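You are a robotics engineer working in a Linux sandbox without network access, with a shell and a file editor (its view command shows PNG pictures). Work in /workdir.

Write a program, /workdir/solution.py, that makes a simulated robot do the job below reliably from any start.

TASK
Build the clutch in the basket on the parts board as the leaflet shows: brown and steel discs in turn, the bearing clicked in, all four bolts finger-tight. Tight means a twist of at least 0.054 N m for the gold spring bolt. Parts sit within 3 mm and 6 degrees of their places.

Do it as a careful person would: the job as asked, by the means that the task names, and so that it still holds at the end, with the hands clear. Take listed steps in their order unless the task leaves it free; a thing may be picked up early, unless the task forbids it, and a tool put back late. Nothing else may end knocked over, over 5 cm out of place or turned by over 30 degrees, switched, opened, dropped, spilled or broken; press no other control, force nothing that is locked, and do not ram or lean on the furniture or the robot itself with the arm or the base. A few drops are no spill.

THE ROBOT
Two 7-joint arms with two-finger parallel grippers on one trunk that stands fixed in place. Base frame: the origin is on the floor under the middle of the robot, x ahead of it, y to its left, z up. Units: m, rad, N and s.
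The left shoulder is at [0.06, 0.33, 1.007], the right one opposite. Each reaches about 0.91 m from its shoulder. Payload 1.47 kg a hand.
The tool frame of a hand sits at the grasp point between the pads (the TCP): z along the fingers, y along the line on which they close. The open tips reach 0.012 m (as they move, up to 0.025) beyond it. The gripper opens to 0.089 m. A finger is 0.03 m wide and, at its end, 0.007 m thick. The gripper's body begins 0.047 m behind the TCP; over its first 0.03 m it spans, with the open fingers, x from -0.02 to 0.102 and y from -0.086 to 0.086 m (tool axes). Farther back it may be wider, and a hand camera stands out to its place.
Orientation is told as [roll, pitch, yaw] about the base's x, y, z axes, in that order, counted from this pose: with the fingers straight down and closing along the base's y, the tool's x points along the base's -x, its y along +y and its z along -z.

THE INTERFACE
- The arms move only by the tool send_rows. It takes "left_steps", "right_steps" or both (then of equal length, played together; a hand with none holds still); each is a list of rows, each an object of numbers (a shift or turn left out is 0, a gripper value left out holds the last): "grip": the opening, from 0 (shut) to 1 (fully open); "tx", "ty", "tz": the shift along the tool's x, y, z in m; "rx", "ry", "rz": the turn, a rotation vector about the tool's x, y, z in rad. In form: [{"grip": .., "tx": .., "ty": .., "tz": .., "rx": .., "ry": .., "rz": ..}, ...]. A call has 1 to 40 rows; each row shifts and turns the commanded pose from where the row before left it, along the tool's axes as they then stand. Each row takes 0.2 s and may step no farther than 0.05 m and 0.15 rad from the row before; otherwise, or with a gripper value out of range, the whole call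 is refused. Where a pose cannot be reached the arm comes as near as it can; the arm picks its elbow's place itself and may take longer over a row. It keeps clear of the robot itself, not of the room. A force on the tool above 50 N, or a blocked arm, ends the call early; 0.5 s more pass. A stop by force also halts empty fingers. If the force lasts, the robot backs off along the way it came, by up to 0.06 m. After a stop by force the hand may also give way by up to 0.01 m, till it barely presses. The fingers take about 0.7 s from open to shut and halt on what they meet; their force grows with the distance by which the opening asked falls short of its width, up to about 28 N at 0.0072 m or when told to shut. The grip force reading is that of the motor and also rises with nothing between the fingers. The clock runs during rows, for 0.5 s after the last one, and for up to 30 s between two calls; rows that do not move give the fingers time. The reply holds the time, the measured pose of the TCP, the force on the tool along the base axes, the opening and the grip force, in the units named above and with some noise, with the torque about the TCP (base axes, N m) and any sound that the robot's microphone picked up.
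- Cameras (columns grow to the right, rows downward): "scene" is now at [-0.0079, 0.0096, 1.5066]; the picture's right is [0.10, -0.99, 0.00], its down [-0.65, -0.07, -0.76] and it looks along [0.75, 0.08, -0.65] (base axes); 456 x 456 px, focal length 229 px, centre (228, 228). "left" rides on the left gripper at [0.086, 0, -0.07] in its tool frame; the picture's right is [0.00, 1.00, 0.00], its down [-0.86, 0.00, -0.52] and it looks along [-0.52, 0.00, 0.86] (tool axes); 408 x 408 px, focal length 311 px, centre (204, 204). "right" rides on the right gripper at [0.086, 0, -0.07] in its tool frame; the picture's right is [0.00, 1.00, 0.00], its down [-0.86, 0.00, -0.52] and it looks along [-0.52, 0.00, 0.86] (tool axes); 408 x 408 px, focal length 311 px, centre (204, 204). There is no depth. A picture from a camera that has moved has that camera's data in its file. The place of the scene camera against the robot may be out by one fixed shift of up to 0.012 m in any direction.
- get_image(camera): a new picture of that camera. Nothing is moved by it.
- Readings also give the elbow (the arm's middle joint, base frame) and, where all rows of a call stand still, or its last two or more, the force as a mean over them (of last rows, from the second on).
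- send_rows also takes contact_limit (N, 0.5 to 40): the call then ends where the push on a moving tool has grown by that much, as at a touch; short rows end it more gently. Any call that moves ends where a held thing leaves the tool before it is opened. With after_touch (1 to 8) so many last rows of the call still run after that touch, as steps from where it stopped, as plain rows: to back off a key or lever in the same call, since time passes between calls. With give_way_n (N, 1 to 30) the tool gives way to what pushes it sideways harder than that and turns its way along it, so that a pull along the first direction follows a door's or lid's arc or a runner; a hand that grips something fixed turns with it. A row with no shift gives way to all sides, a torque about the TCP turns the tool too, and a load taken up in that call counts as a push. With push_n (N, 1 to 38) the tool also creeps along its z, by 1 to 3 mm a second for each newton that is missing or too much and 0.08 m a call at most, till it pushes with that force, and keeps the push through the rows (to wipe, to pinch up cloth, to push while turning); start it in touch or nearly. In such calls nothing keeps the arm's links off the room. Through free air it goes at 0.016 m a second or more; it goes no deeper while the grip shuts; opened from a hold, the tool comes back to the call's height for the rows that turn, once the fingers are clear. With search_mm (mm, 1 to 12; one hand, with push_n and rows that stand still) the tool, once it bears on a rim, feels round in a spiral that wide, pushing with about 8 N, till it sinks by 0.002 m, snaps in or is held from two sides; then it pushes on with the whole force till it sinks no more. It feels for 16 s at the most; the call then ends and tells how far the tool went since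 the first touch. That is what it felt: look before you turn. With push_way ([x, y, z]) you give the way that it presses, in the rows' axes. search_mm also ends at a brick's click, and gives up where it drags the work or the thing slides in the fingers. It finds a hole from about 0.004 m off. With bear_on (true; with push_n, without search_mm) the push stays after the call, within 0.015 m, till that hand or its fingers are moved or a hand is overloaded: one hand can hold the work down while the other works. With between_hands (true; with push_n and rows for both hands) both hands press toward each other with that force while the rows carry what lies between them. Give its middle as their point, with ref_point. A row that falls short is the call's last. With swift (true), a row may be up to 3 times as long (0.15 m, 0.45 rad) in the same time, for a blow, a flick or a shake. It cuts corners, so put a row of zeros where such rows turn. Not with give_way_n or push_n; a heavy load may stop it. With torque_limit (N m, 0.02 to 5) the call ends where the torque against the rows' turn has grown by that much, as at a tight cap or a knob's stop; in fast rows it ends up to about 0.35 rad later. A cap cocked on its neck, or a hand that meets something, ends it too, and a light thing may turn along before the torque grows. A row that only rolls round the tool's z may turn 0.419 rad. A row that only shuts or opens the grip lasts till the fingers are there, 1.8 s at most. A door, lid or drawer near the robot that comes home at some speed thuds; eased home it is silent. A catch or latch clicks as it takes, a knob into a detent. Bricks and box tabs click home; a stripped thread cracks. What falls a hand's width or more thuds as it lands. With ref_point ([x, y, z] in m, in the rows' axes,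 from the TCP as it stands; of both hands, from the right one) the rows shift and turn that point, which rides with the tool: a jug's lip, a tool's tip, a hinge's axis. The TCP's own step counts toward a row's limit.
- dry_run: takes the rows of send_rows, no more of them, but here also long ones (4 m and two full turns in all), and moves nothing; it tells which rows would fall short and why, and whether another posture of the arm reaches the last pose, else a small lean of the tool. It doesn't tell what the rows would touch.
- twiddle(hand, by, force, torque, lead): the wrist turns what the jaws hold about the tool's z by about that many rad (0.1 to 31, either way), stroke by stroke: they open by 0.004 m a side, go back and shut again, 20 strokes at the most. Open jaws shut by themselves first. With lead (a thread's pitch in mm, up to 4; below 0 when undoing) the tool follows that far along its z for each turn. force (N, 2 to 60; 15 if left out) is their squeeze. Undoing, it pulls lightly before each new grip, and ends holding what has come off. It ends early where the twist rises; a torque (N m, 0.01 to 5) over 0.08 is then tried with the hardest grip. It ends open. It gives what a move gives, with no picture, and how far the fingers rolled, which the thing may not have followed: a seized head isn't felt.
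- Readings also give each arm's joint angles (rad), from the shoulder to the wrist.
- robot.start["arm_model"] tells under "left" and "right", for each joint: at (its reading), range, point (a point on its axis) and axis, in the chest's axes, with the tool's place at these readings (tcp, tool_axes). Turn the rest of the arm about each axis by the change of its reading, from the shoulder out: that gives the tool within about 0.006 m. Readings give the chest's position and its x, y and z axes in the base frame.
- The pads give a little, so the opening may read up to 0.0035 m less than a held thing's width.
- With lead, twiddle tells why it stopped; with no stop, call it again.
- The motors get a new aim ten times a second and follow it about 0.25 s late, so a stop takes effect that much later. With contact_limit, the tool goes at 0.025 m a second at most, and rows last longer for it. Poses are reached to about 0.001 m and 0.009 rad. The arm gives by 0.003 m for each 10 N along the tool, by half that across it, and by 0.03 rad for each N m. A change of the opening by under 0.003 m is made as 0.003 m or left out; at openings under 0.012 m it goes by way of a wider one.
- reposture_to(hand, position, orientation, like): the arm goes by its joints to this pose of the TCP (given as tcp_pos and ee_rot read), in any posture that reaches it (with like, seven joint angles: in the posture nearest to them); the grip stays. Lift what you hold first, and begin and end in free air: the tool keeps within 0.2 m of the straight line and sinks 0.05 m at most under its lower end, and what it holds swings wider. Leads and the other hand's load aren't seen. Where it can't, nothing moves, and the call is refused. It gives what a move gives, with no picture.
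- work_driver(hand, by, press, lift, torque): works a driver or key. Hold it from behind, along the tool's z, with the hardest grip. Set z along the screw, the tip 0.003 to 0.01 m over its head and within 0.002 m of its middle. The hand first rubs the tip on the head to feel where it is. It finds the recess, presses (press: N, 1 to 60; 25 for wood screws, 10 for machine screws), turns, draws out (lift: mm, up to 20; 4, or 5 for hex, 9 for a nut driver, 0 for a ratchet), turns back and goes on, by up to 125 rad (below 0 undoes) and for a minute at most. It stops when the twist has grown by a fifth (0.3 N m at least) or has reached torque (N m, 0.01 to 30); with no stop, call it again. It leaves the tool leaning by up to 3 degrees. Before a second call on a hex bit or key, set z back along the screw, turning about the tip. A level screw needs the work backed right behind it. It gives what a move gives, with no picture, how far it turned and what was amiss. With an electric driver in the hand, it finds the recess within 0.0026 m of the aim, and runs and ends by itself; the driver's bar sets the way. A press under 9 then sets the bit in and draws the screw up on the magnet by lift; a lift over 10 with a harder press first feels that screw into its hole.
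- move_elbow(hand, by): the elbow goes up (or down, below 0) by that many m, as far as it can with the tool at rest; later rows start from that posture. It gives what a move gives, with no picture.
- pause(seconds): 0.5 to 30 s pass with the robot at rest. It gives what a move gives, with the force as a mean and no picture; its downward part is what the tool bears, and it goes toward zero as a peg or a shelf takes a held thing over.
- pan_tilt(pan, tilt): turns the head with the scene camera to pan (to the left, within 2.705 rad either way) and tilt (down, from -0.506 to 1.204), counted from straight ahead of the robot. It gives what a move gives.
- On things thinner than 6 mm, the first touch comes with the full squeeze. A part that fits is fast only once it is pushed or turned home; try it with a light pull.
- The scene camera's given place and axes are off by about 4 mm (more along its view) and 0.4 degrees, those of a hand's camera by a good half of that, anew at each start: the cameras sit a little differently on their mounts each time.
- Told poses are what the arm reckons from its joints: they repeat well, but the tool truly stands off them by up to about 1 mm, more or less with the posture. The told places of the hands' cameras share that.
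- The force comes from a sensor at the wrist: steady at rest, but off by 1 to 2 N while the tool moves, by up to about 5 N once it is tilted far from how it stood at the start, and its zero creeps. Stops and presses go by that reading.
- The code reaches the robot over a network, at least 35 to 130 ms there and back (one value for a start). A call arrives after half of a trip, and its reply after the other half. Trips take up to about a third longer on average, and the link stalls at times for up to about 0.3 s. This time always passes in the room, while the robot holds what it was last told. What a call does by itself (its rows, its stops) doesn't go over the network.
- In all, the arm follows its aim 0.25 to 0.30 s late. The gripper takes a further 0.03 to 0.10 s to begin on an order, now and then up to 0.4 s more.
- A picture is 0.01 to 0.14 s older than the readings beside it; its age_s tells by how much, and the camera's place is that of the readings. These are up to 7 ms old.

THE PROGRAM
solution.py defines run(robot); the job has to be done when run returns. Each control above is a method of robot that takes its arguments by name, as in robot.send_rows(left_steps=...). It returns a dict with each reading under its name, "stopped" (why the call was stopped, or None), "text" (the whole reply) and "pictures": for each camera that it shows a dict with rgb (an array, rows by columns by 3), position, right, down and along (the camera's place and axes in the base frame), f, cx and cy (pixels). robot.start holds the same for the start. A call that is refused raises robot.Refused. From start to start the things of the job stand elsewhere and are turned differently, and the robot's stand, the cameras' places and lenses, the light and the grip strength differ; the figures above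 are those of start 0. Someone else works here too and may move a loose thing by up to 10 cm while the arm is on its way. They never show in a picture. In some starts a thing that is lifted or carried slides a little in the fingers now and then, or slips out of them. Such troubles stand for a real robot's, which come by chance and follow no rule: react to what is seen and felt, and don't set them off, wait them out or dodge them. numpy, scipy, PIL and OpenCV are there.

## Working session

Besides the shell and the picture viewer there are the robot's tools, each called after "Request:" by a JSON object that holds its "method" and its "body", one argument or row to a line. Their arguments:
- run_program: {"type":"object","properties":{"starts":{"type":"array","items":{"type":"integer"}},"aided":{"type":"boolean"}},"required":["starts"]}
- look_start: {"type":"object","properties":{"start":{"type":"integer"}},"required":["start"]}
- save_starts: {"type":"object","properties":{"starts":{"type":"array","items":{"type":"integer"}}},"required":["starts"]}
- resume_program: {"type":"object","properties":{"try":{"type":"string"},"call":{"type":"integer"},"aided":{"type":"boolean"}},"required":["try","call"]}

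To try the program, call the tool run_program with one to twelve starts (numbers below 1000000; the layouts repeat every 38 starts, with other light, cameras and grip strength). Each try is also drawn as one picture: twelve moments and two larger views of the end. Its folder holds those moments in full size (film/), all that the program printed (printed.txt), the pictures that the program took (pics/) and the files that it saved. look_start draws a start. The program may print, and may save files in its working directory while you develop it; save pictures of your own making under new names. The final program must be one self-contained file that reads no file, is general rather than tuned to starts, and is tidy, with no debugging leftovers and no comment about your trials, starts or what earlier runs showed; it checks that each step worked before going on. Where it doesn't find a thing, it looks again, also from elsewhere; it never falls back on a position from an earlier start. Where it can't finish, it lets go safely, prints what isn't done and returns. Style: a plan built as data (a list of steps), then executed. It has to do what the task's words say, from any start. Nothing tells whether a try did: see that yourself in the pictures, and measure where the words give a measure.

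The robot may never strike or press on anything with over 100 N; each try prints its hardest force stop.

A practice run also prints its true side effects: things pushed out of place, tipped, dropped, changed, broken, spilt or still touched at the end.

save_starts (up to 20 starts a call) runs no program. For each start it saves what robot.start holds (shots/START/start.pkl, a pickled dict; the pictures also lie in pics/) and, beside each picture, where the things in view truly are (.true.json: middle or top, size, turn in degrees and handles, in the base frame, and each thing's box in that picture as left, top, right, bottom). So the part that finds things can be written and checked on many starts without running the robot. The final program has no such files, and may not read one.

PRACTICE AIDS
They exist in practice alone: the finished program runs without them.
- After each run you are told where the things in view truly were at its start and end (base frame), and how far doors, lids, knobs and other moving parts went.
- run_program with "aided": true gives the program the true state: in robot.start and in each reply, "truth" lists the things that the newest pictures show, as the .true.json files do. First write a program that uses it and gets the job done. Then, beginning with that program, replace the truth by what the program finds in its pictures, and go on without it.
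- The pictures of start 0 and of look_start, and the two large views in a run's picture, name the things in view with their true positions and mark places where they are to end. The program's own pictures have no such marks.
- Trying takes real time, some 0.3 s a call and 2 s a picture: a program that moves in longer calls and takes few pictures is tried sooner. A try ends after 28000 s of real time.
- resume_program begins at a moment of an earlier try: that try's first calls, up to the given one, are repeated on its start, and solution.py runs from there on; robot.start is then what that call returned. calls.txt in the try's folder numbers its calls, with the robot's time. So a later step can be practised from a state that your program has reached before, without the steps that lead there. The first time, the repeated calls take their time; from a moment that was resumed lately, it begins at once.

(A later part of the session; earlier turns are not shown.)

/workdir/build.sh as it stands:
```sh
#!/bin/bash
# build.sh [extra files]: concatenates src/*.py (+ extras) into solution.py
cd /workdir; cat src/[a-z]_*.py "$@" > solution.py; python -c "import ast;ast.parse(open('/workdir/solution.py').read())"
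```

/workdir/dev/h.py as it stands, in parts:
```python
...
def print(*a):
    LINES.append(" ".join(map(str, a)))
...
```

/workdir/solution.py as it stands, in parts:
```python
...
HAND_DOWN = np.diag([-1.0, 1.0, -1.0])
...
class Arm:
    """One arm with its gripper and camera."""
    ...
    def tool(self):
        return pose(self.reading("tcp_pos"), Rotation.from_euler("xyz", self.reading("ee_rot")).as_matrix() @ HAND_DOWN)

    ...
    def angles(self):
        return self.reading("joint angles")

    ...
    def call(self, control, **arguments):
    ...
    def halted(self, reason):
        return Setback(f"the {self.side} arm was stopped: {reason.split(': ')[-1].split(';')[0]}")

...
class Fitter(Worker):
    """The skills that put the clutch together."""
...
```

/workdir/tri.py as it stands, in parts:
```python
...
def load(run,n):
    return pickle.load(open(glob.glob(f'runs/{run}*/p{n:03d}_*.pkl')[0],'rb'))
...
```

View /workdir/v/ends.png

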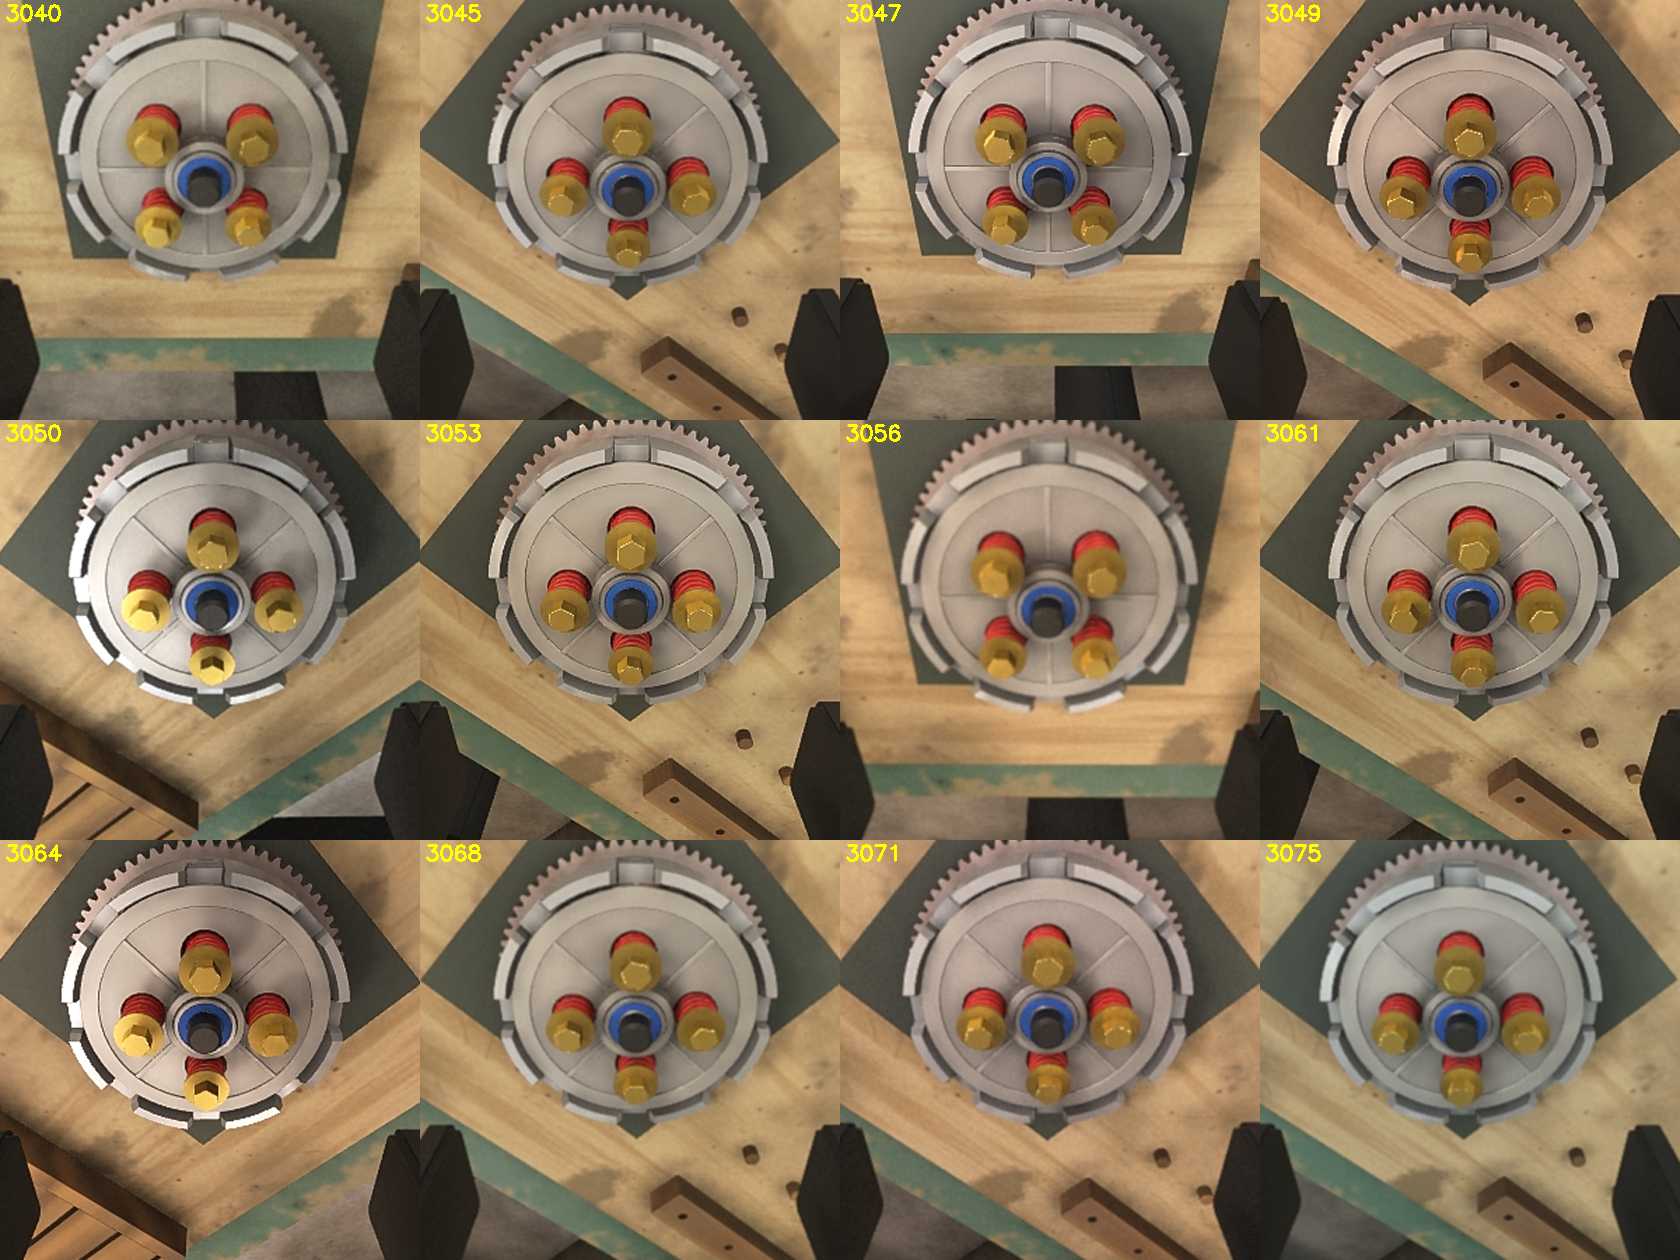

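```bash
cd /workdir && sed -n 1,90p runs/051_start3040/calls.txt | awk '{printf "%s:%s:%s  ",$1,$2,$4} END{print ""}'; python - <<'EOF'
import glob,os,json
fs=sorted(glob.glob('/workdir/runs/051_start3040/pics/*.json'),key=lambda f:int(os.path.basename(f).split('_')[0]))
for f in fs[:26]:
    j=json.load(open(f)); print(os.path.basename(f), j['position'], j['along'], j['right'])
EOF
sed -n '/    def find_board/,/    def get_bearings/p' solution.py; sed -n '/    def calibrate/,/^    def [a-z_]*(/p' solution.py | head -5; grep -n "def calibrate\|def look\|def easiest\|def use" solution.py
```

```text
1:0.1:get_image  2:2.2:send_rows  3:5.1:reposture_to  4:6.3:send_rows  5:7.4:pause  6:7.4:get_image  7:10.3:send_rows  8:11.3:pause  9:11.4:get_image  10:14.4:send_rows  11:15.5:pause  12:15.6:get_image  13:18.8:send_rows  14:19.9:pause  15:19.9:get_image  16:23.1:send_rows  17:24.2:pause  18:24.3:get_image  19:33.8:send_rows  20:35.4:send_rows  21:36.9:send_rows  22:37.7:send_rows  23:37.8:get_image  24:39.9:send_rows  25:40.7:send_rows  26:40.8:get_image  27:48.6:send_rows  28:55.1:send_rows  29:56.2:pause  30:56.2:get_image  31:59.6:send_rows  32:60.6:pause  33:60.7:get_image  34:64.3:send_rows  35:65.3:pause  36:65.4:get_image  37:68.2:send_rows  38:69.3:pause  39:69.4:get_image  40:72.4:send_rows  41:73.5:pause  42:73.5:get_image  43:79.4:send_rows  44:84.3:send_rows  45:85.3:pause  46:86.2:send_rows  47:87.2:pause  48:87.3:get_image  49:90.4:send_rows  50:91.5:pause  51:91.5:get_image  52:94.8:send_rows  53:95.8:pause  54:96.2:get_image  55:99.3:send_rows  56:100.4:pause  57:100.6:get_image  58:103.6:send_rows  59:104.7:pause  60:104.8:get_image  61:110.3:send_rows  62:111.4:pause  63:111.5:get_image  64:114.6:send_rows  65:115.7:pause  66:115.7:get_image  67:121.1:send_rows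  68:122.2:pause  69:123.0:send_rows  70:124.1:pause  71:124.2:get_image  72:127.3:send_rows  73:128.4:pause  74:129.2:send_rows  75:130.3:pause  76:130.3:get_image  77:136.0:send_rows  78:137.1:pause  79:137.2:get_image  80:142.2:send_rows  81:143.3:pause  82:144.1:send_rows  83:150.7:send_rows  84:151.8:pause  85:151.8:get_image  86:162.1:send_rows  87:163.5:send_rows  88:164.6:pause  89:164.6:get_image  90:166.7:send_rows  
000_left.json [0.4175, 0.36, 1.1032] [0.5161, -0.0012, -0.8565] [-0.0001, 1.0, -0.0016]
000_scene.json [-0.0092, 0.0235, 1.509] [0.7506, 0.1901, -0.6328] [0.2455, -0.9694, 0.0]
000_right.json [0.2209, -0.4883, 1.1604] [0.517, -0.0033, -0.856] [0.0008, 1.0, -0.0034]
001_scene.json [-0.0092, 0.0235, 1.509] [0.7507, 0.1898, -0.6328] [0.2452, -0.9695, 0.0]
007_left.json [0.6295, 0.2081, 0.9543] [0.2544, -0.4488, -0.8566] [0.8697, 0.4936, -0.0004]
011_left.json [0.7267, 0.1994, 0.9543] [-0.326, -0.3999, -0.8566] [0.7749, -0.6321, 0.0002]
015_left.json [0.7553, 0.1068, 0.9531] [-0.4931, 0.1575, -0.8557] [-0.3084, -0.9513, 0.0027]
018_left.json [0.6778, 0.0469, 0.9542] [-0.0315, 0.517, -0.8553] [-0.9983, -0.0587, 0.0012]
022_left.json [0.5941, 0.097, 0.9538] [0.4698, 0.213, -0.8567] [-0.4153, 0.9097, -0.0015]
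028_scene.json [-0.0092, 0.0236, 1.509] [0.7507, 0.1898, -0.6328] [0.2451, -0.9695, 0.0]
031_scene.json [-0.0092, 0.0236, 1.509] [0.7507, 0.1898, -0.6328] [0.2451, -0.9695, 0.0]
037_left.json [0.5934, 0.0972, 0.9541] [0.4681, 0.2117, -0.8579] [-0.4135, 0.9105, -0.0009]
041_left.json [0.6776, 0.0479, 0.9539] [-0.0246, 0.5164, -0.856] [-0.9987, -0.0525, -0.0031]
044_left.json [0.7544, 0.1061, 0.9535] [-0.4928, 0.1575, -0.8558] [-0.3054, -0.9522, 0.0006]
048_left.json [0.7272, 0.1997, 0.954] [-0.3303, -0.3962, -0.8567] [0.7715, -0.6362, -0.0031]
052_left.json [0.6299, 0.2075, 0.9536] [0.2534, -0.45, -0.8563] [0.8688, 0.4952, -0.003]
060_right.json [0.6281, 0.0334, 0.9327] [0.2545, 0.6348, -0.7295] [-0.9668, 0.1862, -0.1751]
064_right.json [0.714, 0.0703, 0.957] [-0.2594, 0.4118, -0.8736] [-0.5016, -0.8304, -0.2426]
068_right.json [0.706, 0.1661, 0.9719] [-0.2171, -0.1707, -0.9611] [0.6085, -0.7935, 0.0034]
071_right.json [0.6166, 0.1987, 0.9569] [0.3184, -0.3604, -0.8768] [0.9378, 0.255, 0.2358]
075_right.json [0.5577, 0.1241, 0.9328] [0.6818, 0.0856, -0.7266] [0.0666, 0.9817, 0.1782]
079_right.json [0.5212, -0.1269, 1.0188] [0.262, -0.2207, -0.9395] [0.643, 0.7659, -0.0005]
082_right.json [0.6446, -0.14, 0.9915] [0.4948, -0.1782, -0.8506] [0.3404, 0.9403, 0.001]
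088_right.json [0.8039, 0.0252, 1.0331] [-0.0686, -0.0584, -0.9959] [0.6437, -0.7653, 0.0005]
094_right.json [0.6692, 0.072, 1.0173] [-0.2628, -0.2167, -0.9402] [0.6382, -0.7699, -0.0009]
098_right.json [0.5502, 0.0548, 0.992] [0.0876, 0.5226, -0.8481] [-0.985, 0.1727, 0.0047]
    def find_board(self):
        """Finds the board roughly with the scene camera, turning the head if it must."""
        for pan, tilt in (None, None), (0.2, 0.8), (0.7, 0.8), (-0.4, 0.8):
            if pan is not None:
                self.robot.pan_tilt(pan=pan, tilt=tilt)
            shot = Shot(self.robot.get_image(camera="scene")["pictures"]["scene"])
            board, match = match_pattern([shot], woodiness, board_pattern, np.array([0.6, 0.1, MAT_HEIGHT]), 0.6,
                                         ticks(75 * DEG, 5 * DEG), 8 * MM)
            if match > 0.5:
                return self.bench.set_board(board)
        raise Setback("the parts board isn't in sight")

    def calibrate(self, arm):
        """Finds how a hand's camera sits on its mount, by rolling the wrist over the basket."""
        bench = self.bench
        target = bench.basket[:3, 3] + 0.04 * Z
        outward, tilts = unit((target - arm.chain.shoulder) * (1, 1, 0)), np.arange(0, 50, 5)[:, None] * DEG
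        tools = [aligned(target - 0.09 * way, way, np.cross(outward, Z)) for way in outward * np.sin(tilts) - Z * np.cos(tilts)]
        cost, tool, angles = arm.best_of(np.array(tools), 3 * tilts[:, 0])
        if np.isinf(cost):
            return []
        shots, sense = [], np.sign(arm.chain.axes[6] @ arm.chain.tool_axes[:, 2])
        for wrist in np.linspace(2.4, -2.4, 5) * np.copysign(1, arm.angles[6]):
            goal = tool @ spin(Z, sense * (wrist - angles[6]))
            if bench.heights().hand_gap(goal[None], FULL_OPENING, 6)[0] > 12 * MM:
                self.use(arm).travel(goal, np.append(angles[:6], wrist), FULL_OPENING)
                shots.append(arm.shoot())
        if len(shots) < 3:
            return []
        board, _ = match_pattern(shots, woodiness, mat_pattern, bench.board[:3, 3], 0.04, yaw_of(bench.board) + ticks(8 * DEG, DEG), 2 * MM)
        for outline, play, reaches in (MAT_OUTLINE, 10, (10, 5, 3, 2)), (np.vstack([MAT_OUTLINE, BASKET_OUTLINE]), 3, (3, 2, 1.5, 1.5)):
            sightings = sightings_of(shots, outline, board, Bench(board).heights())
            board, share, change = fit_edges(sightings, board, (play, play, 1, 0.3, 0.3, 2), reaches, (3, 3, 3, 0.4, 0.4, 0.4))
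            arm.mount = arm.mount @ change
        if share < 0.55:
            arm.mount = np.eye(4)
            raise Setback(f"the {arm.side} camera doesn't show the basket clearly")
        bench.set_board(level(*board[:3, 3], yaw_of(board)))
        ring = carry(bench.board, np.array([point for point in circle(0.115, BOARD_TOP, 100) if point[1] < 0.1]))
        colours = np.vstack([shot.sample(shot.rgb, shot.project(ring))[shot.shows(shot.project(ring))] for shot in shots]) + 4
        arm.wood = np.median(np.log(colours[:, ::2] / colours[:, 1:2]), 0)
        return shots

    def get_bearings(self, _):
    def calibrate(self, arm):
        """Finds how a hand's camera sits on its mount, by rolling the wrist over the basket."""
        bench = self.bench
        target = bench.basket[:3, 3] + 0.04 * Z
        outward, tilts = unit((target - arm.chain.shoulder) * (1, 1, 0)), np.arange(0, 50, 5)[:, None] * DEG
1704:    def use(self, arm):
1713:    def easiest(self, rate, arms=None):
1721:    def look(self, target, distance, elevation, unlike=(), arms=None, normal=None):
1740:    def calibrate(self, arm):
```

```bash
cd /workdir && sed -n '/^class Chain/,/^class Arm/p' solution.py; cat dev.sh; sed -n 1,200p dev/h.py
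```

```text
class Chain:
    """Kinematics of one arm, for many postures at once."""

    def __init__(self, model, chest):
        self.at = np.array(model["at"])
        self.low, self.high = np.array(model["range"]).T
        self.points = carry(chest, np.vstack([model["point"], model["tcp"]]))
        self.axes = unit(np.array(model["axis"]) @ chest[:3, :3].T)
        self.tool_axes = Rotation.from_matrix(chest[:3, :3] @ np.array(model["tool_axes"]).T).as_matrix()
        self.skew = np.array([np.cross(np.eye(3), axis) for axis in self.axes])
        self.shoulder = self.points[1]
        self.other_shoulder = carry(chest, np.array([model["point"][1]]) * (1, -1, 1))[0]
        self.blocked = []  # tool poses that the arm has failed to get to

    def forward(self, angles):
        """Joint positions, joint axes and tool pose of each posture."""
        turns = np.atleast_2d(angles) - self.at
        joints, axes = np.empty((len(turns), 8, 3)), np.empty((len(turns), 7, 3))
        joints[:, 0], rotation = self.points[0], np.eye(3)
        for j, skew in enumerate(self.skew):
            axes[:, j] = rotation @ self.axes[j]
            turn = turns[:, j, None, None]
            rotation = rotation @ (np.eye(3) + np.sin(turn) * skew + (1 - np.cos(turn)) * (skew @ skew))
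            joints[:, j + 1] = joints[:, j] + rotation @ (self.points[j + 1] - self.points[j])
        tools = np.tile(np.eye(4), (len(turns), 1, 1))
        tools[:, :3, :3], tools[:, :3, 3] = rotation @ self.tool_axes, joints[:, 7]
        return joints, axes, tools

    def approach(self, angles, goals, rounds, ease=np.ones(7), damping=1e-5):
        """Least joint motion toward the goals; returns the postures and what is left to go."""
        for _ in range(rounds + 1):
            joints, axes, tools = self.forward(angles)
            turn = rotation_vector(goals[..., :3, :3] @ tools[:, :3, :3].swapaxes(1, 2))
            error = np.hstack([goals[..., :3, 3] - tools[:, :3, 3], turn])
            lever = np.concatenate([np.cross(axes, joints[:, 7:] - joints[:, :7]), axes], 2)
            eased = lever * ease[:, None]
            change = (eased @ np.linalg.solve(lever.swapaxes(1, 2) @ eased + damping * np.eye(6), error[..., None]))[..., 0]
            angles = angles + change / np.maximum(1, np.abs(change / np.sqrt(ease)).max(1, keepdims=True) / 0.4)
        return angles, norm(error[:, :3]) + 0.2 * norm(error[:, 3:])

    def follow(self, angles, path):
        """The postures that the arm goes through along a path of tool poses, and the worst miss."""
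        postures, worst = [], 0.0
        for goal in path:
            angles, miss = self.approach(np.atleast_2d(angles), goal, 3)
            postures.append(angles[0])
            worst = max(worst, miss[0])
        return np.array(postures), worst

    def strain(self, angles, room):
        """A cost for postures near a joint's limit, full stretch, a flat wrist, the robot or the furniture."""
        def short(value, enough, scale):
            return (np.maximum(0, enough - value) / scale) ** 2
        joints = self.forward(angles)[0]
        margin = np.minimum(angles - self.low, self.high - angles).min(1)
        off_trunk = np.maximum(joints[:, 5:, 0] - 0.2, np.abs(joints[:, 5:, 1]) - 0.28).min(1)
        off_other = norm(joints[:, 5:] - self.other_shoulder).min(1)
        return (short(margin, 0.55, 0.25) + short(angles[:, 3], 0.85, 0.3) + short(off_trunk, 0.03, 0.03) + short(off_other, 0.3, 0.04)
                + short(room.arm_gap(joints), 0.03, 0.012) + 0.3 * short(angles[:, 5], 0.4, 0.6)
                + 0.15 * angles[:, 2] ** 2 + 0.08 * angles[:, 4] ** 2)

    def solve(self, goals, room):
        """The easiest posture for each tool pose and its strain, which is infinite out of reach."""
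        best, least = np.zeros((len(goals), 7)), np.full(len(goals), np.inf)
        wrists = goals[:, :3, 3] - 0.247 * goals[:, :3, 2] - self.shoulder
        near = np.flatnonzero(norm(wrists) < 0.73)
        if not len(near):
            return best, least
        hand = np.sign(self.axes[0, 2])
        for swivel in (0.0, -0.8, 0.8):
            angles = np.tile([0, 0.2, swivel, 1.8, 0, 1.0, 0], (len(near), 1))
            angles[:, 0] = hand * np.arctan2(wrists[near, 1], wrists[near, 0]) - 0.7 * swivel
            angles, _ = self.approach(angles, goals[near], 8, np.array([1, 1, 0.02, 1, 1, 1, 30]), 2e-3)
            angles[:, 3] = np.maximum(angles[:, 3], 0.6)
            angles, miss = self.approach(angles, goals[near], 7, np.array([1, 1, 0.1, 1, 1, 1, 1]))
            angles[:, 6] = wrapped(angles[:, 6])
            strain = np.where((miss < 0.3 * MM) & (angles[:, 3] > 0.45), self.strain(angles, room), np.inf)
            better = strain < np.minimum(least[near], TOO_STRAINED)
            best[near[better]], least[near[better]] = angles[better], strain[better]
        for tool in self.blocked:
            changes = inverse(tool) @ goals
            least += 3 * ((norm(changes[:, :3, 3]) < 0.08) & (norm(rotation_vector(changes)) < 35 * DEG))
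        return best, least


TOO_STRAINED = 3.0
LEFT_THE_TOOL = "the held thing left the tool"


class Arm:
#!/bin/bash
# dev.sh "python settings" [try step] : builds src + harness; with try/step embeds that state and prints the call number
cd /workdir; echo "$1" > /tmp/settings.py
if [ -n "$2" ]; then python3 - "$2" "$3" >> /tmp/settings.py <<'PY'
import sys,pickle,base64
b=pickle.load(open(f'/workdir/runs/{sys.argv[1]}/data.pkl','rb'))['states'][int(sys.argv[2])]
print('RESUME=%r; FIRST=%s'%(base64.b64encode(b),sys.argv[2])); print('call',pickle.loads(b)['calls'],file=sys.stderr)
PY
fi
./build.sh dev/h.py /tmp/settings.py; python3 -c "exec(open('solution.py').read())" && wc -l solution.py


# ---- development harness
import pickle, time, traceback, base64, inspect as _inspect
LOG = []; STATE = dict(step="", calls=0); TRUTH = {}
np.set_printoptions(precision=2, suppress=True, linewidth=200)
_print = print; LINES = []
def print(*a):
    LINES.append(" ".join(map(str, a)))
def _note(reply):
    tr = reply.get("truth") if hasattr(reply, "get") else None
    if tr is not None:
        TRUTH["now"] = tr["things"] if isinstance(tr, dict) else tr
class Counted:
    def __init__(self, robot): self._r = robot; self.start = robot.start; self.Refused = robot.Refused
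    def __getattr__(self, name):
        def f(**kw):
            STATE["calls"] += 1
            r = getattr(self._r, name)(**kw); _note(r)
            if "heard" in r.get("text", "") or (r.get("stopped") and "as much as was asked" not in r["stopped"]):
                t = r["text"]; print("   !", STATE["calls"], name, (r.get("stopped") or "")[:60], t[t.find("heard"):][:50].replace("\n", " ") if "heard" in t else "")
            return r
        return f
_shoot = Arm.shoot
def shoot(self):
    aim = self.aim; s = _shoot(self); lag = (self.tool - aim)[:3, 3]
    if "truth" in self.robot.start or TRUTH: self.call("pause", seconds=0.5)
    meta = dict(position=s.told[:3, 3], along=s.told[:3, 2], down=s.told[:3, 1], f=s.focal, cx=s.centre[0] + 0.5, cy=s.centre[1] + 0.5); pic = dict(rgb=s.rgb)
    b = self.bench
    LOG.append(dict(tag=_inspect.stack()[1].function + "<" + _inspect.stack()[2].function, step=STATE["step"], side=self.side, meta=meta, call=STATE["calls"],
                    png=cv2.imencode(".png", np.uint8(pic["rgb"]))[1], width=self.width, tool=self.tool, mount=self.mount, wood=self.wood,
                    lag=lag, truth=TRUTH.get("now"), board=b.board, basket=b.basket, leaflet=b.leaflet,
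                    loose=[(p.kind.name, p.pose) for p in b.loose], fitted=[(p.kind.name, p.pose) for p in b.fitted],
                    load=self.load and (self.load.kind.name, self.load.pose)))
    return s
Arm.shoot = shoot
_next = Planner.next_move
def next_move(self, goal, slack):
    m = _next(self, goal, slack)
    if not m: return m
    t = lambda w: 180.4 - tilt_of(w @ m.grip.tool) / DEG
    if m.settled is not None or m.end is None or abs(m.grip.lean) > 0.3 or tilt_of(self.part.pose) > 0.1:
        print("   move %s tilt %d: %s lean %d w%d tools %d/%d -> %s" % (self.kind.name, tilt_of(self.part.pose) / DEG + .5, m.arm.side, round(m.grip.lean / DEG), m.grip.width / MM, t(m.start), t(m.start if m.end is None else m.end),
          "ROUGH" if m.end is None else "seat" if m.settled is None else round(tilt_of(m.end) / DEG)))
    return m
Planner.next_move = next_move
_feel = Arm.feel
def feel(self, goal, force=3.0):
    r = _feel(self, goal, force)
    lvl = lambda w: (w[2, 3] - self.bench.basket[2, 3]) / MM
    STATE["feel"] = STATE.get("feel", "") + (" %s%.1f" % ("T" if r else "-", lvl(self.tool @ self.load.pose) if self.load else lvl(self.tool) - tip_reach(self.width) / MM))
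    return r
Arm.feel = feel
_grip = Arm.grip
def grip(self, width):
    r = _grip(self, width)
    if width == 0 or 0.08 < width < 0.081: STATE["feel"] = STATE.get("feel", "") + " g%.1f" % (r / MM)
    return r
Arm.grip = grip
def _where(b, w):
    c = inverse(b.board) @ w; t = tilt_of(c) / DEG
    return "%s t%d" % (np.round(c[:3, 3] / MM).astype(int).tolist(), min(t, 180 - t) + 0.5)
def _true(b, kind, w):
    T = [(norm(np.array(t["centre"]) - w[:3, 3]), t) for t in TRUTH.get("now") or [] if kind.name.split()[0] in t["name"] and kind.name.split()[1] in t["name"]]
    if not T: return ""
    d, t = min(T, key=lambda x: x[0]); return "err %.1f true t%d" % (d / MM, min(t["tilt"], 180 - t["tilt"]))
_search = Worker.search_ring
def search_disc(self, disc):
    n = len(LOG); _search(self, disc); w = disc.pose
    print("   found %s %s after %d shots (from #%d)" % (disc.kind.name, _where(self.bench, w), len(LOG) - n, n), _true(self.bench, disc.kind, w @ shift(z=disc.kind.length / 2)))
Worker.search_ring = search_disc
_disc_move = Planner.disc_move
def disc_move(self):
    m = _disc_move(self)
    if not m or _inspect.stack()[1].function == 'disc_slide': return m
    tool = m.start @ m.grip.tool; c = inverse(self.bench.board) @ m.start
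    if not (abs(c[1, 3] - RACK_Y) < 1e-4 or (abs(c[2, 3] - WALL_TOP) < 0.002 and norm(c[:2, 3]) < 0.009)):
        print("   take %s: %s %s tool t%d cost %.1f z%.1f" % (_where(self.bench, m.start), m.arm.side, "HOLD" if m.grip.width > 0.05 else "EDGE" if m.grip.width > 0.006 else "pinch", 180.5 - tilt_of(tool) / DEG, m.grip.cost, m.grip.tool[2, 3] / MM))
    return m
Planner.disc_move = disc_move
_slide = Planner.disc_slide
def disc_slide(self):
    v = _slide(self); print('   slide', None if v is None else np.round(self.bench.board[:3, :3].T @ v / MM)); return v
Planner.disc_slide = disc_slide
_safe = Fitter.make_safe
def make_safe(self):
    import sys
    if not isinstance(sys.exc_info()[1], (Setback, type(None))): print("   CRASH", traceback.format_exc()[-700:])
    _safe(self)
Fitter.make_safe = make_safe
def summary(f, step):
    out = []
    for t in TRUTH.get("now") or []:
        c = carry(inverse(f.bench.basket), np.array([t["centre"]]))[0]
        if step.kind and step.kind.name.split()[0][:5] in t["name"] and norm(c[:2] - step.seat[:2]) < 0.015:
            out.append((c[2], "%s t%d y%d" % (np.round((c - step.seat) / MM - step.kind.length / 2 / MM * Z, 1), t["tilt"], t["yaw"])))
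    return max(out)[1] if out else ""
def snapshot(f):
    b = f.bench
    return pickle.dumps(dict(calls=STATE["calls"], board=b.board, basket=b.basket, leaflet=b.leaflet, loose=[(p.kind.name, p.pose, p.known) for p in b.loose], fitted=[(p.kind.name, p.pose) for p in b.fitted],
        arms=[(a.mount, a.wood, a.heard, a in f.arms, a is f.active) for a in f.both], readings={k: f.readings[k] for k in ("arm_model", "chest position", "chest axes")}))
def restore(robot, blob):
    s = pickle.loads(base64.b64decode(blob)); K = {k.name: k for k in (BROWN, STEEL, PLATE, BEARING, SPRING, BOLT, PIN)}
    robot.start = {**s["readings"], **robot.start}; STATE["calls"] = s["calls"]
    f = Fitter(robot); b = f.bench
    b.board, b.basket, b.leaflet = s["board"], s["basket"], s["leaflet"]
    b.loose = [Part(K[n], p, [], *k) for n, p, *k in s["loose"]]; b.fitted = [Part(K[n], p) for n, p in s["fitted"]]
    for a, (a.mount, a.wood, a.heard, ok, act) in zip(f.both, s["arms"]):
        if ok: f.arms.append(a)
        if act: f.active = a
    return f
RESUME = None; FIRST = 0; LAST = 99; SKIP = ()
def run(robot):
    robot = Counted(robot); states = {}
    f = restore(robot, RESUME) if RESUME else Fitter(robot)
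    try:
        for n, step in list(enumerate(PLAN))[FIRST:LAST + 1]:
            if any(s in step.name for s in SKIP): continue
            STATE["step"] = step.name; STATE["feel"] = ""; states[n] = snapshot(f)
            ok = attempt(f, step)
            print(n, step.name, "" if ok else "FAILED", "c%d t%d" % (STATE["calls"], f.readings["clock"]), STATE["feel"][:130], "|", summary(f, step))
            if not ok: break
        else:
            states[n + 1] = snapshot(f)
            f.stand_clear()
    except Exception:
        print(traceback.format_exc()[-900:])
    finally:
        pickle.dump(dict(log=LOG, states=states), open("data.pkl", "wb"))
        open("log.txt", "w").write("\n".join(LINES) + "\n"); _print(LINES[-1][-150:])
```

```bash
cd /workdir && cp solution.py /tmp/solution_051.py && cat > dev/x9.py <<'EOF'

_rep = Arm.repose
def repose(self, goal, angles):
    orientation = Rotation.from_matrix(goal[:3, :3] @ HAND_DOWN).as_euler("xyz")
    try:
        stopped = self.call("reposture_to", hand=self.side, position=goal[:3, 3].tolist(), orientation=orientation.tolist(), like=angles.tolist())["stopped"]
    except Refusal as e:
        print("   REFUSED", self.side, self.tool[:3, 3], self.angles, "->", goal[:3, 3], angles, str(e)[:300])
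        return False
    print("   reposed", self.side, goal[:3, 3], angles, self.angles)
    self.aim = self.tool if stopped else goal
    if stopped:
        raise self.halted(stopped)
    return True
Arm.repose = repose
_travel = Arm.travel
def travel(self, goal, angles=None, width=None):
    if width is None and STATE["calls"] < 40: print("   travel", STATE["calls"], self.side, self.tool[:3, 3], self.angles, "->", goal[:3, 3], angles)
    return _travel(self, goal, angles, width)
Arm.travel = travel
Fitter.tour = lambda self, views: []
Fitter.note_parts = lambda self, shots: None
EOF
echo "LAST=0" > /tmp/settings.py; ./build.sh dev/h.py dev/x9.py /tmp/settings.py; grep -n "^class " solution.py
```

```text
23:class Setback(Exception):
27:class Refusal(Setback):
160:class Kind:
206:class Part:
218:class Bench:
323:class HeightMap:
394:class Chain:
483:class Arm:
730:class Shot:
930:class Sighting:
1103:class Patch:
1129:class Study:
1273:class EdgeWays:
1443:class Grip:
1519:class Reach:
1527:class Move:
1535:class Planner:
1694:class Worker:
1911:class Socket:
1927:class Fitter(Worker):
2355:class Step:
2417:class Counted:
```

Request:
{"method": "run_program", "body": {
  "starts": [3040]
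}}

```text
start 3040: the program ran to its end; ended at 121 s after 65 calls; force stops 0; side effects: none; picture: runs/052_start3040/film.png
truly, at the start (base frame, m): brown friction disc middle [0.557, 0.348, 0.81], turned -90.0 degrees; steel clutch disc middle [0.701, 0.348, 0.805], turned -90.0 degrees; brown friction disc middle [0.593, 0.348, 0.81], turned -90.0 degrees; steel clutch disc middle [0.737, 0.348, 0.805], turned -90.0 degrees; brown friction disc middle [0.629, 0.348, 0.81], turned -90.0 degrees; steel clutch disc middle [0.773, 0.348, 0.805], turned -90.0 degrees; brown friction disc middle [0.665, 0.348, 0.81], turned -90.0 degrees; four-cup pressure plate middle [0.75, 0.005, 0.765], turned -3.0 degrees; red clutch spring middle [0.527, 0.176, 0.766], turned -165.0 degrees; red clutch spring middle [0.608, -0.2, 0.766], turned -4.0 degrees; clutch parts board middle [0.665, 0.11, 0.758], turned -90.0 degrees; clutch basket with hub middle [0.675, 0.14, 0.782], turned -90.0 degrees
truly, at the end (base frame, m): brown friction disc middle [0.557, 0.348, 0.81], turned -90.0 degrees; steel clutch disc middle [0.701, 0.348, 0.805], turned -90.0 degrees; brown friction disc middle [0.593, 0.348, 0.81], turned -90.0 degrees; steel clutch disc middle [0.737, 0.348, 0.805], turned -90.0 degrees; brown friction disc middle [0.629, 0.348, 0.81], turned -90.0 degrees; steel clutch disc middle [0.773, 0.348, 0.805], turned -90.0 degrees; brown friction disc middle [0.665, 0.348, 0.81], turned -90.0 degrees; four-cup pressure plate middle [0.75, 0.005, 0.765], turned -3.0 degrees; red clutch spring middle [0.833, -0.01, 0.754], turned 52.0 degrees; red clutch spring middle [0.725, -0.091, 0.766], turned 130.0 degrees; gold spring bolt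 middle [0.79, -0.124, 0.763], turned 39.0 degrees; gold spring bolt middle [0.573, 0.088, 0.763], turned 52.0 degrees; gold spring bolt middle [0.608, 0.018, 0.763], turned -23.0 degrees; blue release bearing middle [0.829, -0.176, 0.744], turned 136.0 degrees
0 finding the parts  c62 t107  |
```

```bash
cd /workdir && cut -c1-520 runs/052_start3040/log.txt; sed -n 1694,1740p solution.py; sed -n 483,556p solution.py
```

```text
   travel 1 left [0.5  0.36 1.03] [-1.52 -0.47  1.22  1.96  0.45  1.38  2.71] -> [0.67 0.13 0.88] [ 0.31  0.67  0.    1.33 -0.    1.14  2.4 ]
   reposed left [0.67 0.13 0.95] [ 0.31  0.64  0.    1.19 -0.    1.32  2.4 ] [ 0.32  0.64 -0.02  1.19  0.01  1.31  2.39]
   travel 6 left [0.67 0.13 0.88] [ 0.33  0.67 -0.02  1.33  0.02  1.13  2.39] -> [0.67 0.13 0.88] [ 0.31  0.67  0.    1.33 -0.    1.14  1.2 ]
   travel 9 left [0.67 0.13 0.88] [ 0.19  0.68  0.17  1.32 -0.12  1.15  1.27] -> [0.67 0.13 0.88] [ 0.31  0.67  0.    1.33 -0.    1.14  0.  ]
   travel 12 left [0.67 0.13 0.88] [ 0.04  0.71  0.41  1.33 -0.28  1.16  0.15] -> [0.67 0.13 0.88] [ 0.31  0.67  0.    1.33 -0.    1.14 -1.2 ]
   travel 15 left [0.67 0.13 0.88] [-0.08  0.76  0.59  1.31 -0.43  1.2  -0.97] -> [0.67 0.13 0.88] [ 0.31  0.67  0.    1.33 -0.    1.14 -2.4 ]
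   travel 18 left [0.67 0.13 0.88] [-0.21  0.84  0.81  1.3  -0.6   1.25 -2.09] -> [0.29 0.56 1.01] [-0.78 -0.54  0.    2.42 -0.    1.26  0.  ]
   travel 20 right [ 0.31 -0.49  1.09] [-0.89 -0.64  0.21  2.24  0.13  1.53  2.42] -> [0.66 0.13 0.88] [ 0.65  0.92 -0.    1.   -0.    0.96  2.4 ]
finding the parts: the right arm finds no free way
   travel 23 right [ 0.31 -0.49  1.13] [-0.9  -0.61  0.21  2.09  0.12  1.65  2.43] -> [ 0.35 -0.47  1.01] [-0.44 -0.54 -0.    2.42  0.    1.26  0.  ]
finding the parts: the right arm finds no free way
   travel 26 right [ 0.31 -0.49  1.18] [-0.9  -0.56  0.2   1.92  0.11  1.76  2.44] -> [ 0.38 -0.36  1.01] [-0.09 -0.54 -0.    2.42  0.    1.26  0.  ]
   travel 27 left [0.29 0.56 1.01] [-0.98 -0.55  0.16  2.42  0.09  1.26 -0.09] -> [0.67 0.13 0.88] [ 0.31  0.67  0.    1.33 -0.    1.14 -2.4 ]
   travel 30 left [0.67 0.13 0.89] [-0.1   0.77  0.63  1.31 -0.45  1.21 -2.16] -> [0.67 0.13 0.88] [ 0.31  0.67  0.    1.33 -0.    1.14 -1.2 ]
   travel 33 left [0.67 0.13 0.88] [ 0.04  0.71  0.41  1.32 -0.29  1.17 -1.05] -> [0.67 0.13 0.88] [ 0.31  0.67  0.    1.33 -0.    1.14 -0.  ]
   travel 36 left [0.67 0.13 0.88] [ 0.18  0.67  0.19  1.34 -0.13  1.13  0.07] -> [0.67 0.13 0.88] [ 0.31  0.67  0.    1.33 -0.    1.14  1.2 ]
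   travel 39 left [0.67 0.13 0.88] [ 0.33  0.68 -0.03  1.32  0.02  1.15  1.18] -> [0.67 0.13 0.88] [ 0.31  0.67  0.    1.33 -0.    1.14  2.4 ]
0 finding the parts  c62 t107  | 
class Worker:
    """The robot with what it knows of the bench: finds things and measures them."""

    def __init__(self, robot):
        self.robot, self.readings = robot, dict(robot.start)
        self.bench = Bench(level(0.6, 0.1, MAT_HEIGHT))
        self.both = [Arm(robot, side, self.readings, self.bench) for side in ("left", "right")]
        self.arms = []  # those whose cameras are calibrated
        self.active = None

    def use(self, arm):
        """Makes room for one arm to work."""
        if arm is not self.active:
            for other in self.both:
                if other is not arm:
                    other.park()
            self.active = arm
        return arm

    def easiest(self, rate, arms=None):
        """Of the arms, the one for which rate(arm) gives the least cost: arm, tool pose, posture."""
        rated = [(*rate(arm), arm) for arm in arms or self.arms]
        cost, tool, angles, arm = min(rated, key=lambda option: option[0] + 1.5 * (option[3] is not self.active))
        if np.isinf(cost):
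            raise Setback("no arm reaches where it is needed")
        return self.use(arm), tool, angles

    def look(self, target, distance, elevation, unlike=(), arms=None, normal=None):
        """Takes a picture of a point, from another side than the given pictures."""
        eyes = [shot.eye for shot in unlike]
        arm, tool, angles = self.easiest(lambda arm: arm.view_of(target, distance, elevation * DEG, eyes, normal), arms)
        arm.travel(tool, angles, None if arm.load else FULL_OPENING)
        return arm.shoot()

    def find_board(self):
        """Finds the board roughly with the scene camera, turning the head if it must."""
        for pan, tilt in (None, None), (0.2, 0.8), (0.7, 0.8), (-0.4, 0.8):
            if pan is not None:
                self.robot.pan_tilt(pan=pan, tilt=tilt)
            shot = Shot(self.robot.get_image(camera="scene")["pictures"]["scene"])
            board, match = match_pattern([shot], woodiness, board_pattern, np.array([0.6, 0.1, MAT_HEIGHT]), 0.6,
                                         ticks(75 * DEG, 5 * DEG), 8 * MM)
            if match > 0.5:
                return self.bench.set_board(board)
        raise Setback("the parts board isn't in sight")

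    def calibrate(self, arm):
class Arm:
    """One arm with its gripper and camera."""

    def __init__(self, robot, side, readings, bench):
        self.robot, self.side, self.readings, self.bench = robot, side, readings, bench
        chest = pose(readings["chest position"], np.array(readings["chest axes"]).T)
        self.chain = Chain(readings["arm_model"][side], chest)
        self.aim = self.tool
        self.mount = np.eye(4)  # from the camera's told pose to its true one
        self.offsets = []  # from the camera's told place to where the TCP's reading puts it
        self.wood = WOOD  # the board's colour in this camera
        self.load = None  # the held Part, with its pose in the tool's frame
        self.heard = []  # the texts of the replies that told of a sound

    def reading(self, name):
        return np.array(self.readings[f"{self.side}_{name}"])

    @property
    def tool(self):
        return pose(self.reading("tcp_pos"), Rotation.from_euler("xyz", self.reading("ee_rot")).as_matrix() @ HAND_DOWN)

    @property
    def angles(self):
        return self.reading("joint angles")

    @property
    def width(self):
        return float(self.reading("width"))

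    def call(self, control, **arguments):
        try:
            reply = getattr(self.robot, control)(**arguments)
        except self.robot.Refused as refusal:
            raise Refusal(f"{control} was refused: {refusal}") from None
        self.readings.update(reply)
        if "heard:" in reply["text"]:
            self.heard.append(reply["text"].split("heard:")[1].splitlines()[0])
        if LEFT_THE_TOOL in (reply["stopped"] or "") and self.load:
            self.bench.note_lost(self.load.kind, Part(self.load.kind, self.tool @ self.load.pose).middle)
            self.load = None
            raise self.halted(reply["stopped"])
        return reply

    def halted(self, reason):
        return Setback(f"the {self.side} arm was stopped: {reason.split(': ')[-1].split(';')[0]}")

    def send(self, rows, **options):
        return self.call("send_rows", **{f"{self.side}_steps": rows}, **options)

    def grip(self, width):
        self.send([{"grip": float(np.clip(width / FULL_OPENING, 0, 1))}])
        return self.width

    def let_go(self, width):
        self.load = None
        self.grip(width)

    def play(self, path, step=0.04, **options):
        """Runs through the tool poses of a path; returns why it was stopped, if it was."""
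        poses = [self.aim]
        for goal in path:
            poses += between(poses[-1], goal, step)
        changes = [inverse(a) @ b for a, b in zip(poses, poses[1:])]
        rows = [dict(zip(("tx", "ty", "tz", "rx", "ry", "rz"), map(float, [*c[:3, 3], *rotation_vector(c)])))
                for c in changes]
        for first in range(0, len(rows), 40):
            stopped = self.send(rows[first:first + 40], **options)["stopped"]
            if stopped:
                self.aim = self.tool
                if "row's line" in stopped:
                    way = unit(poses[-1][:3, 3] - poses[-2][:3, 3])
                    self.aim = moved(poses[-1], way * (way @ (self.tool - poses[-1])[:3, 3]))
                return stopped
        self.aim = poses[-1]
```

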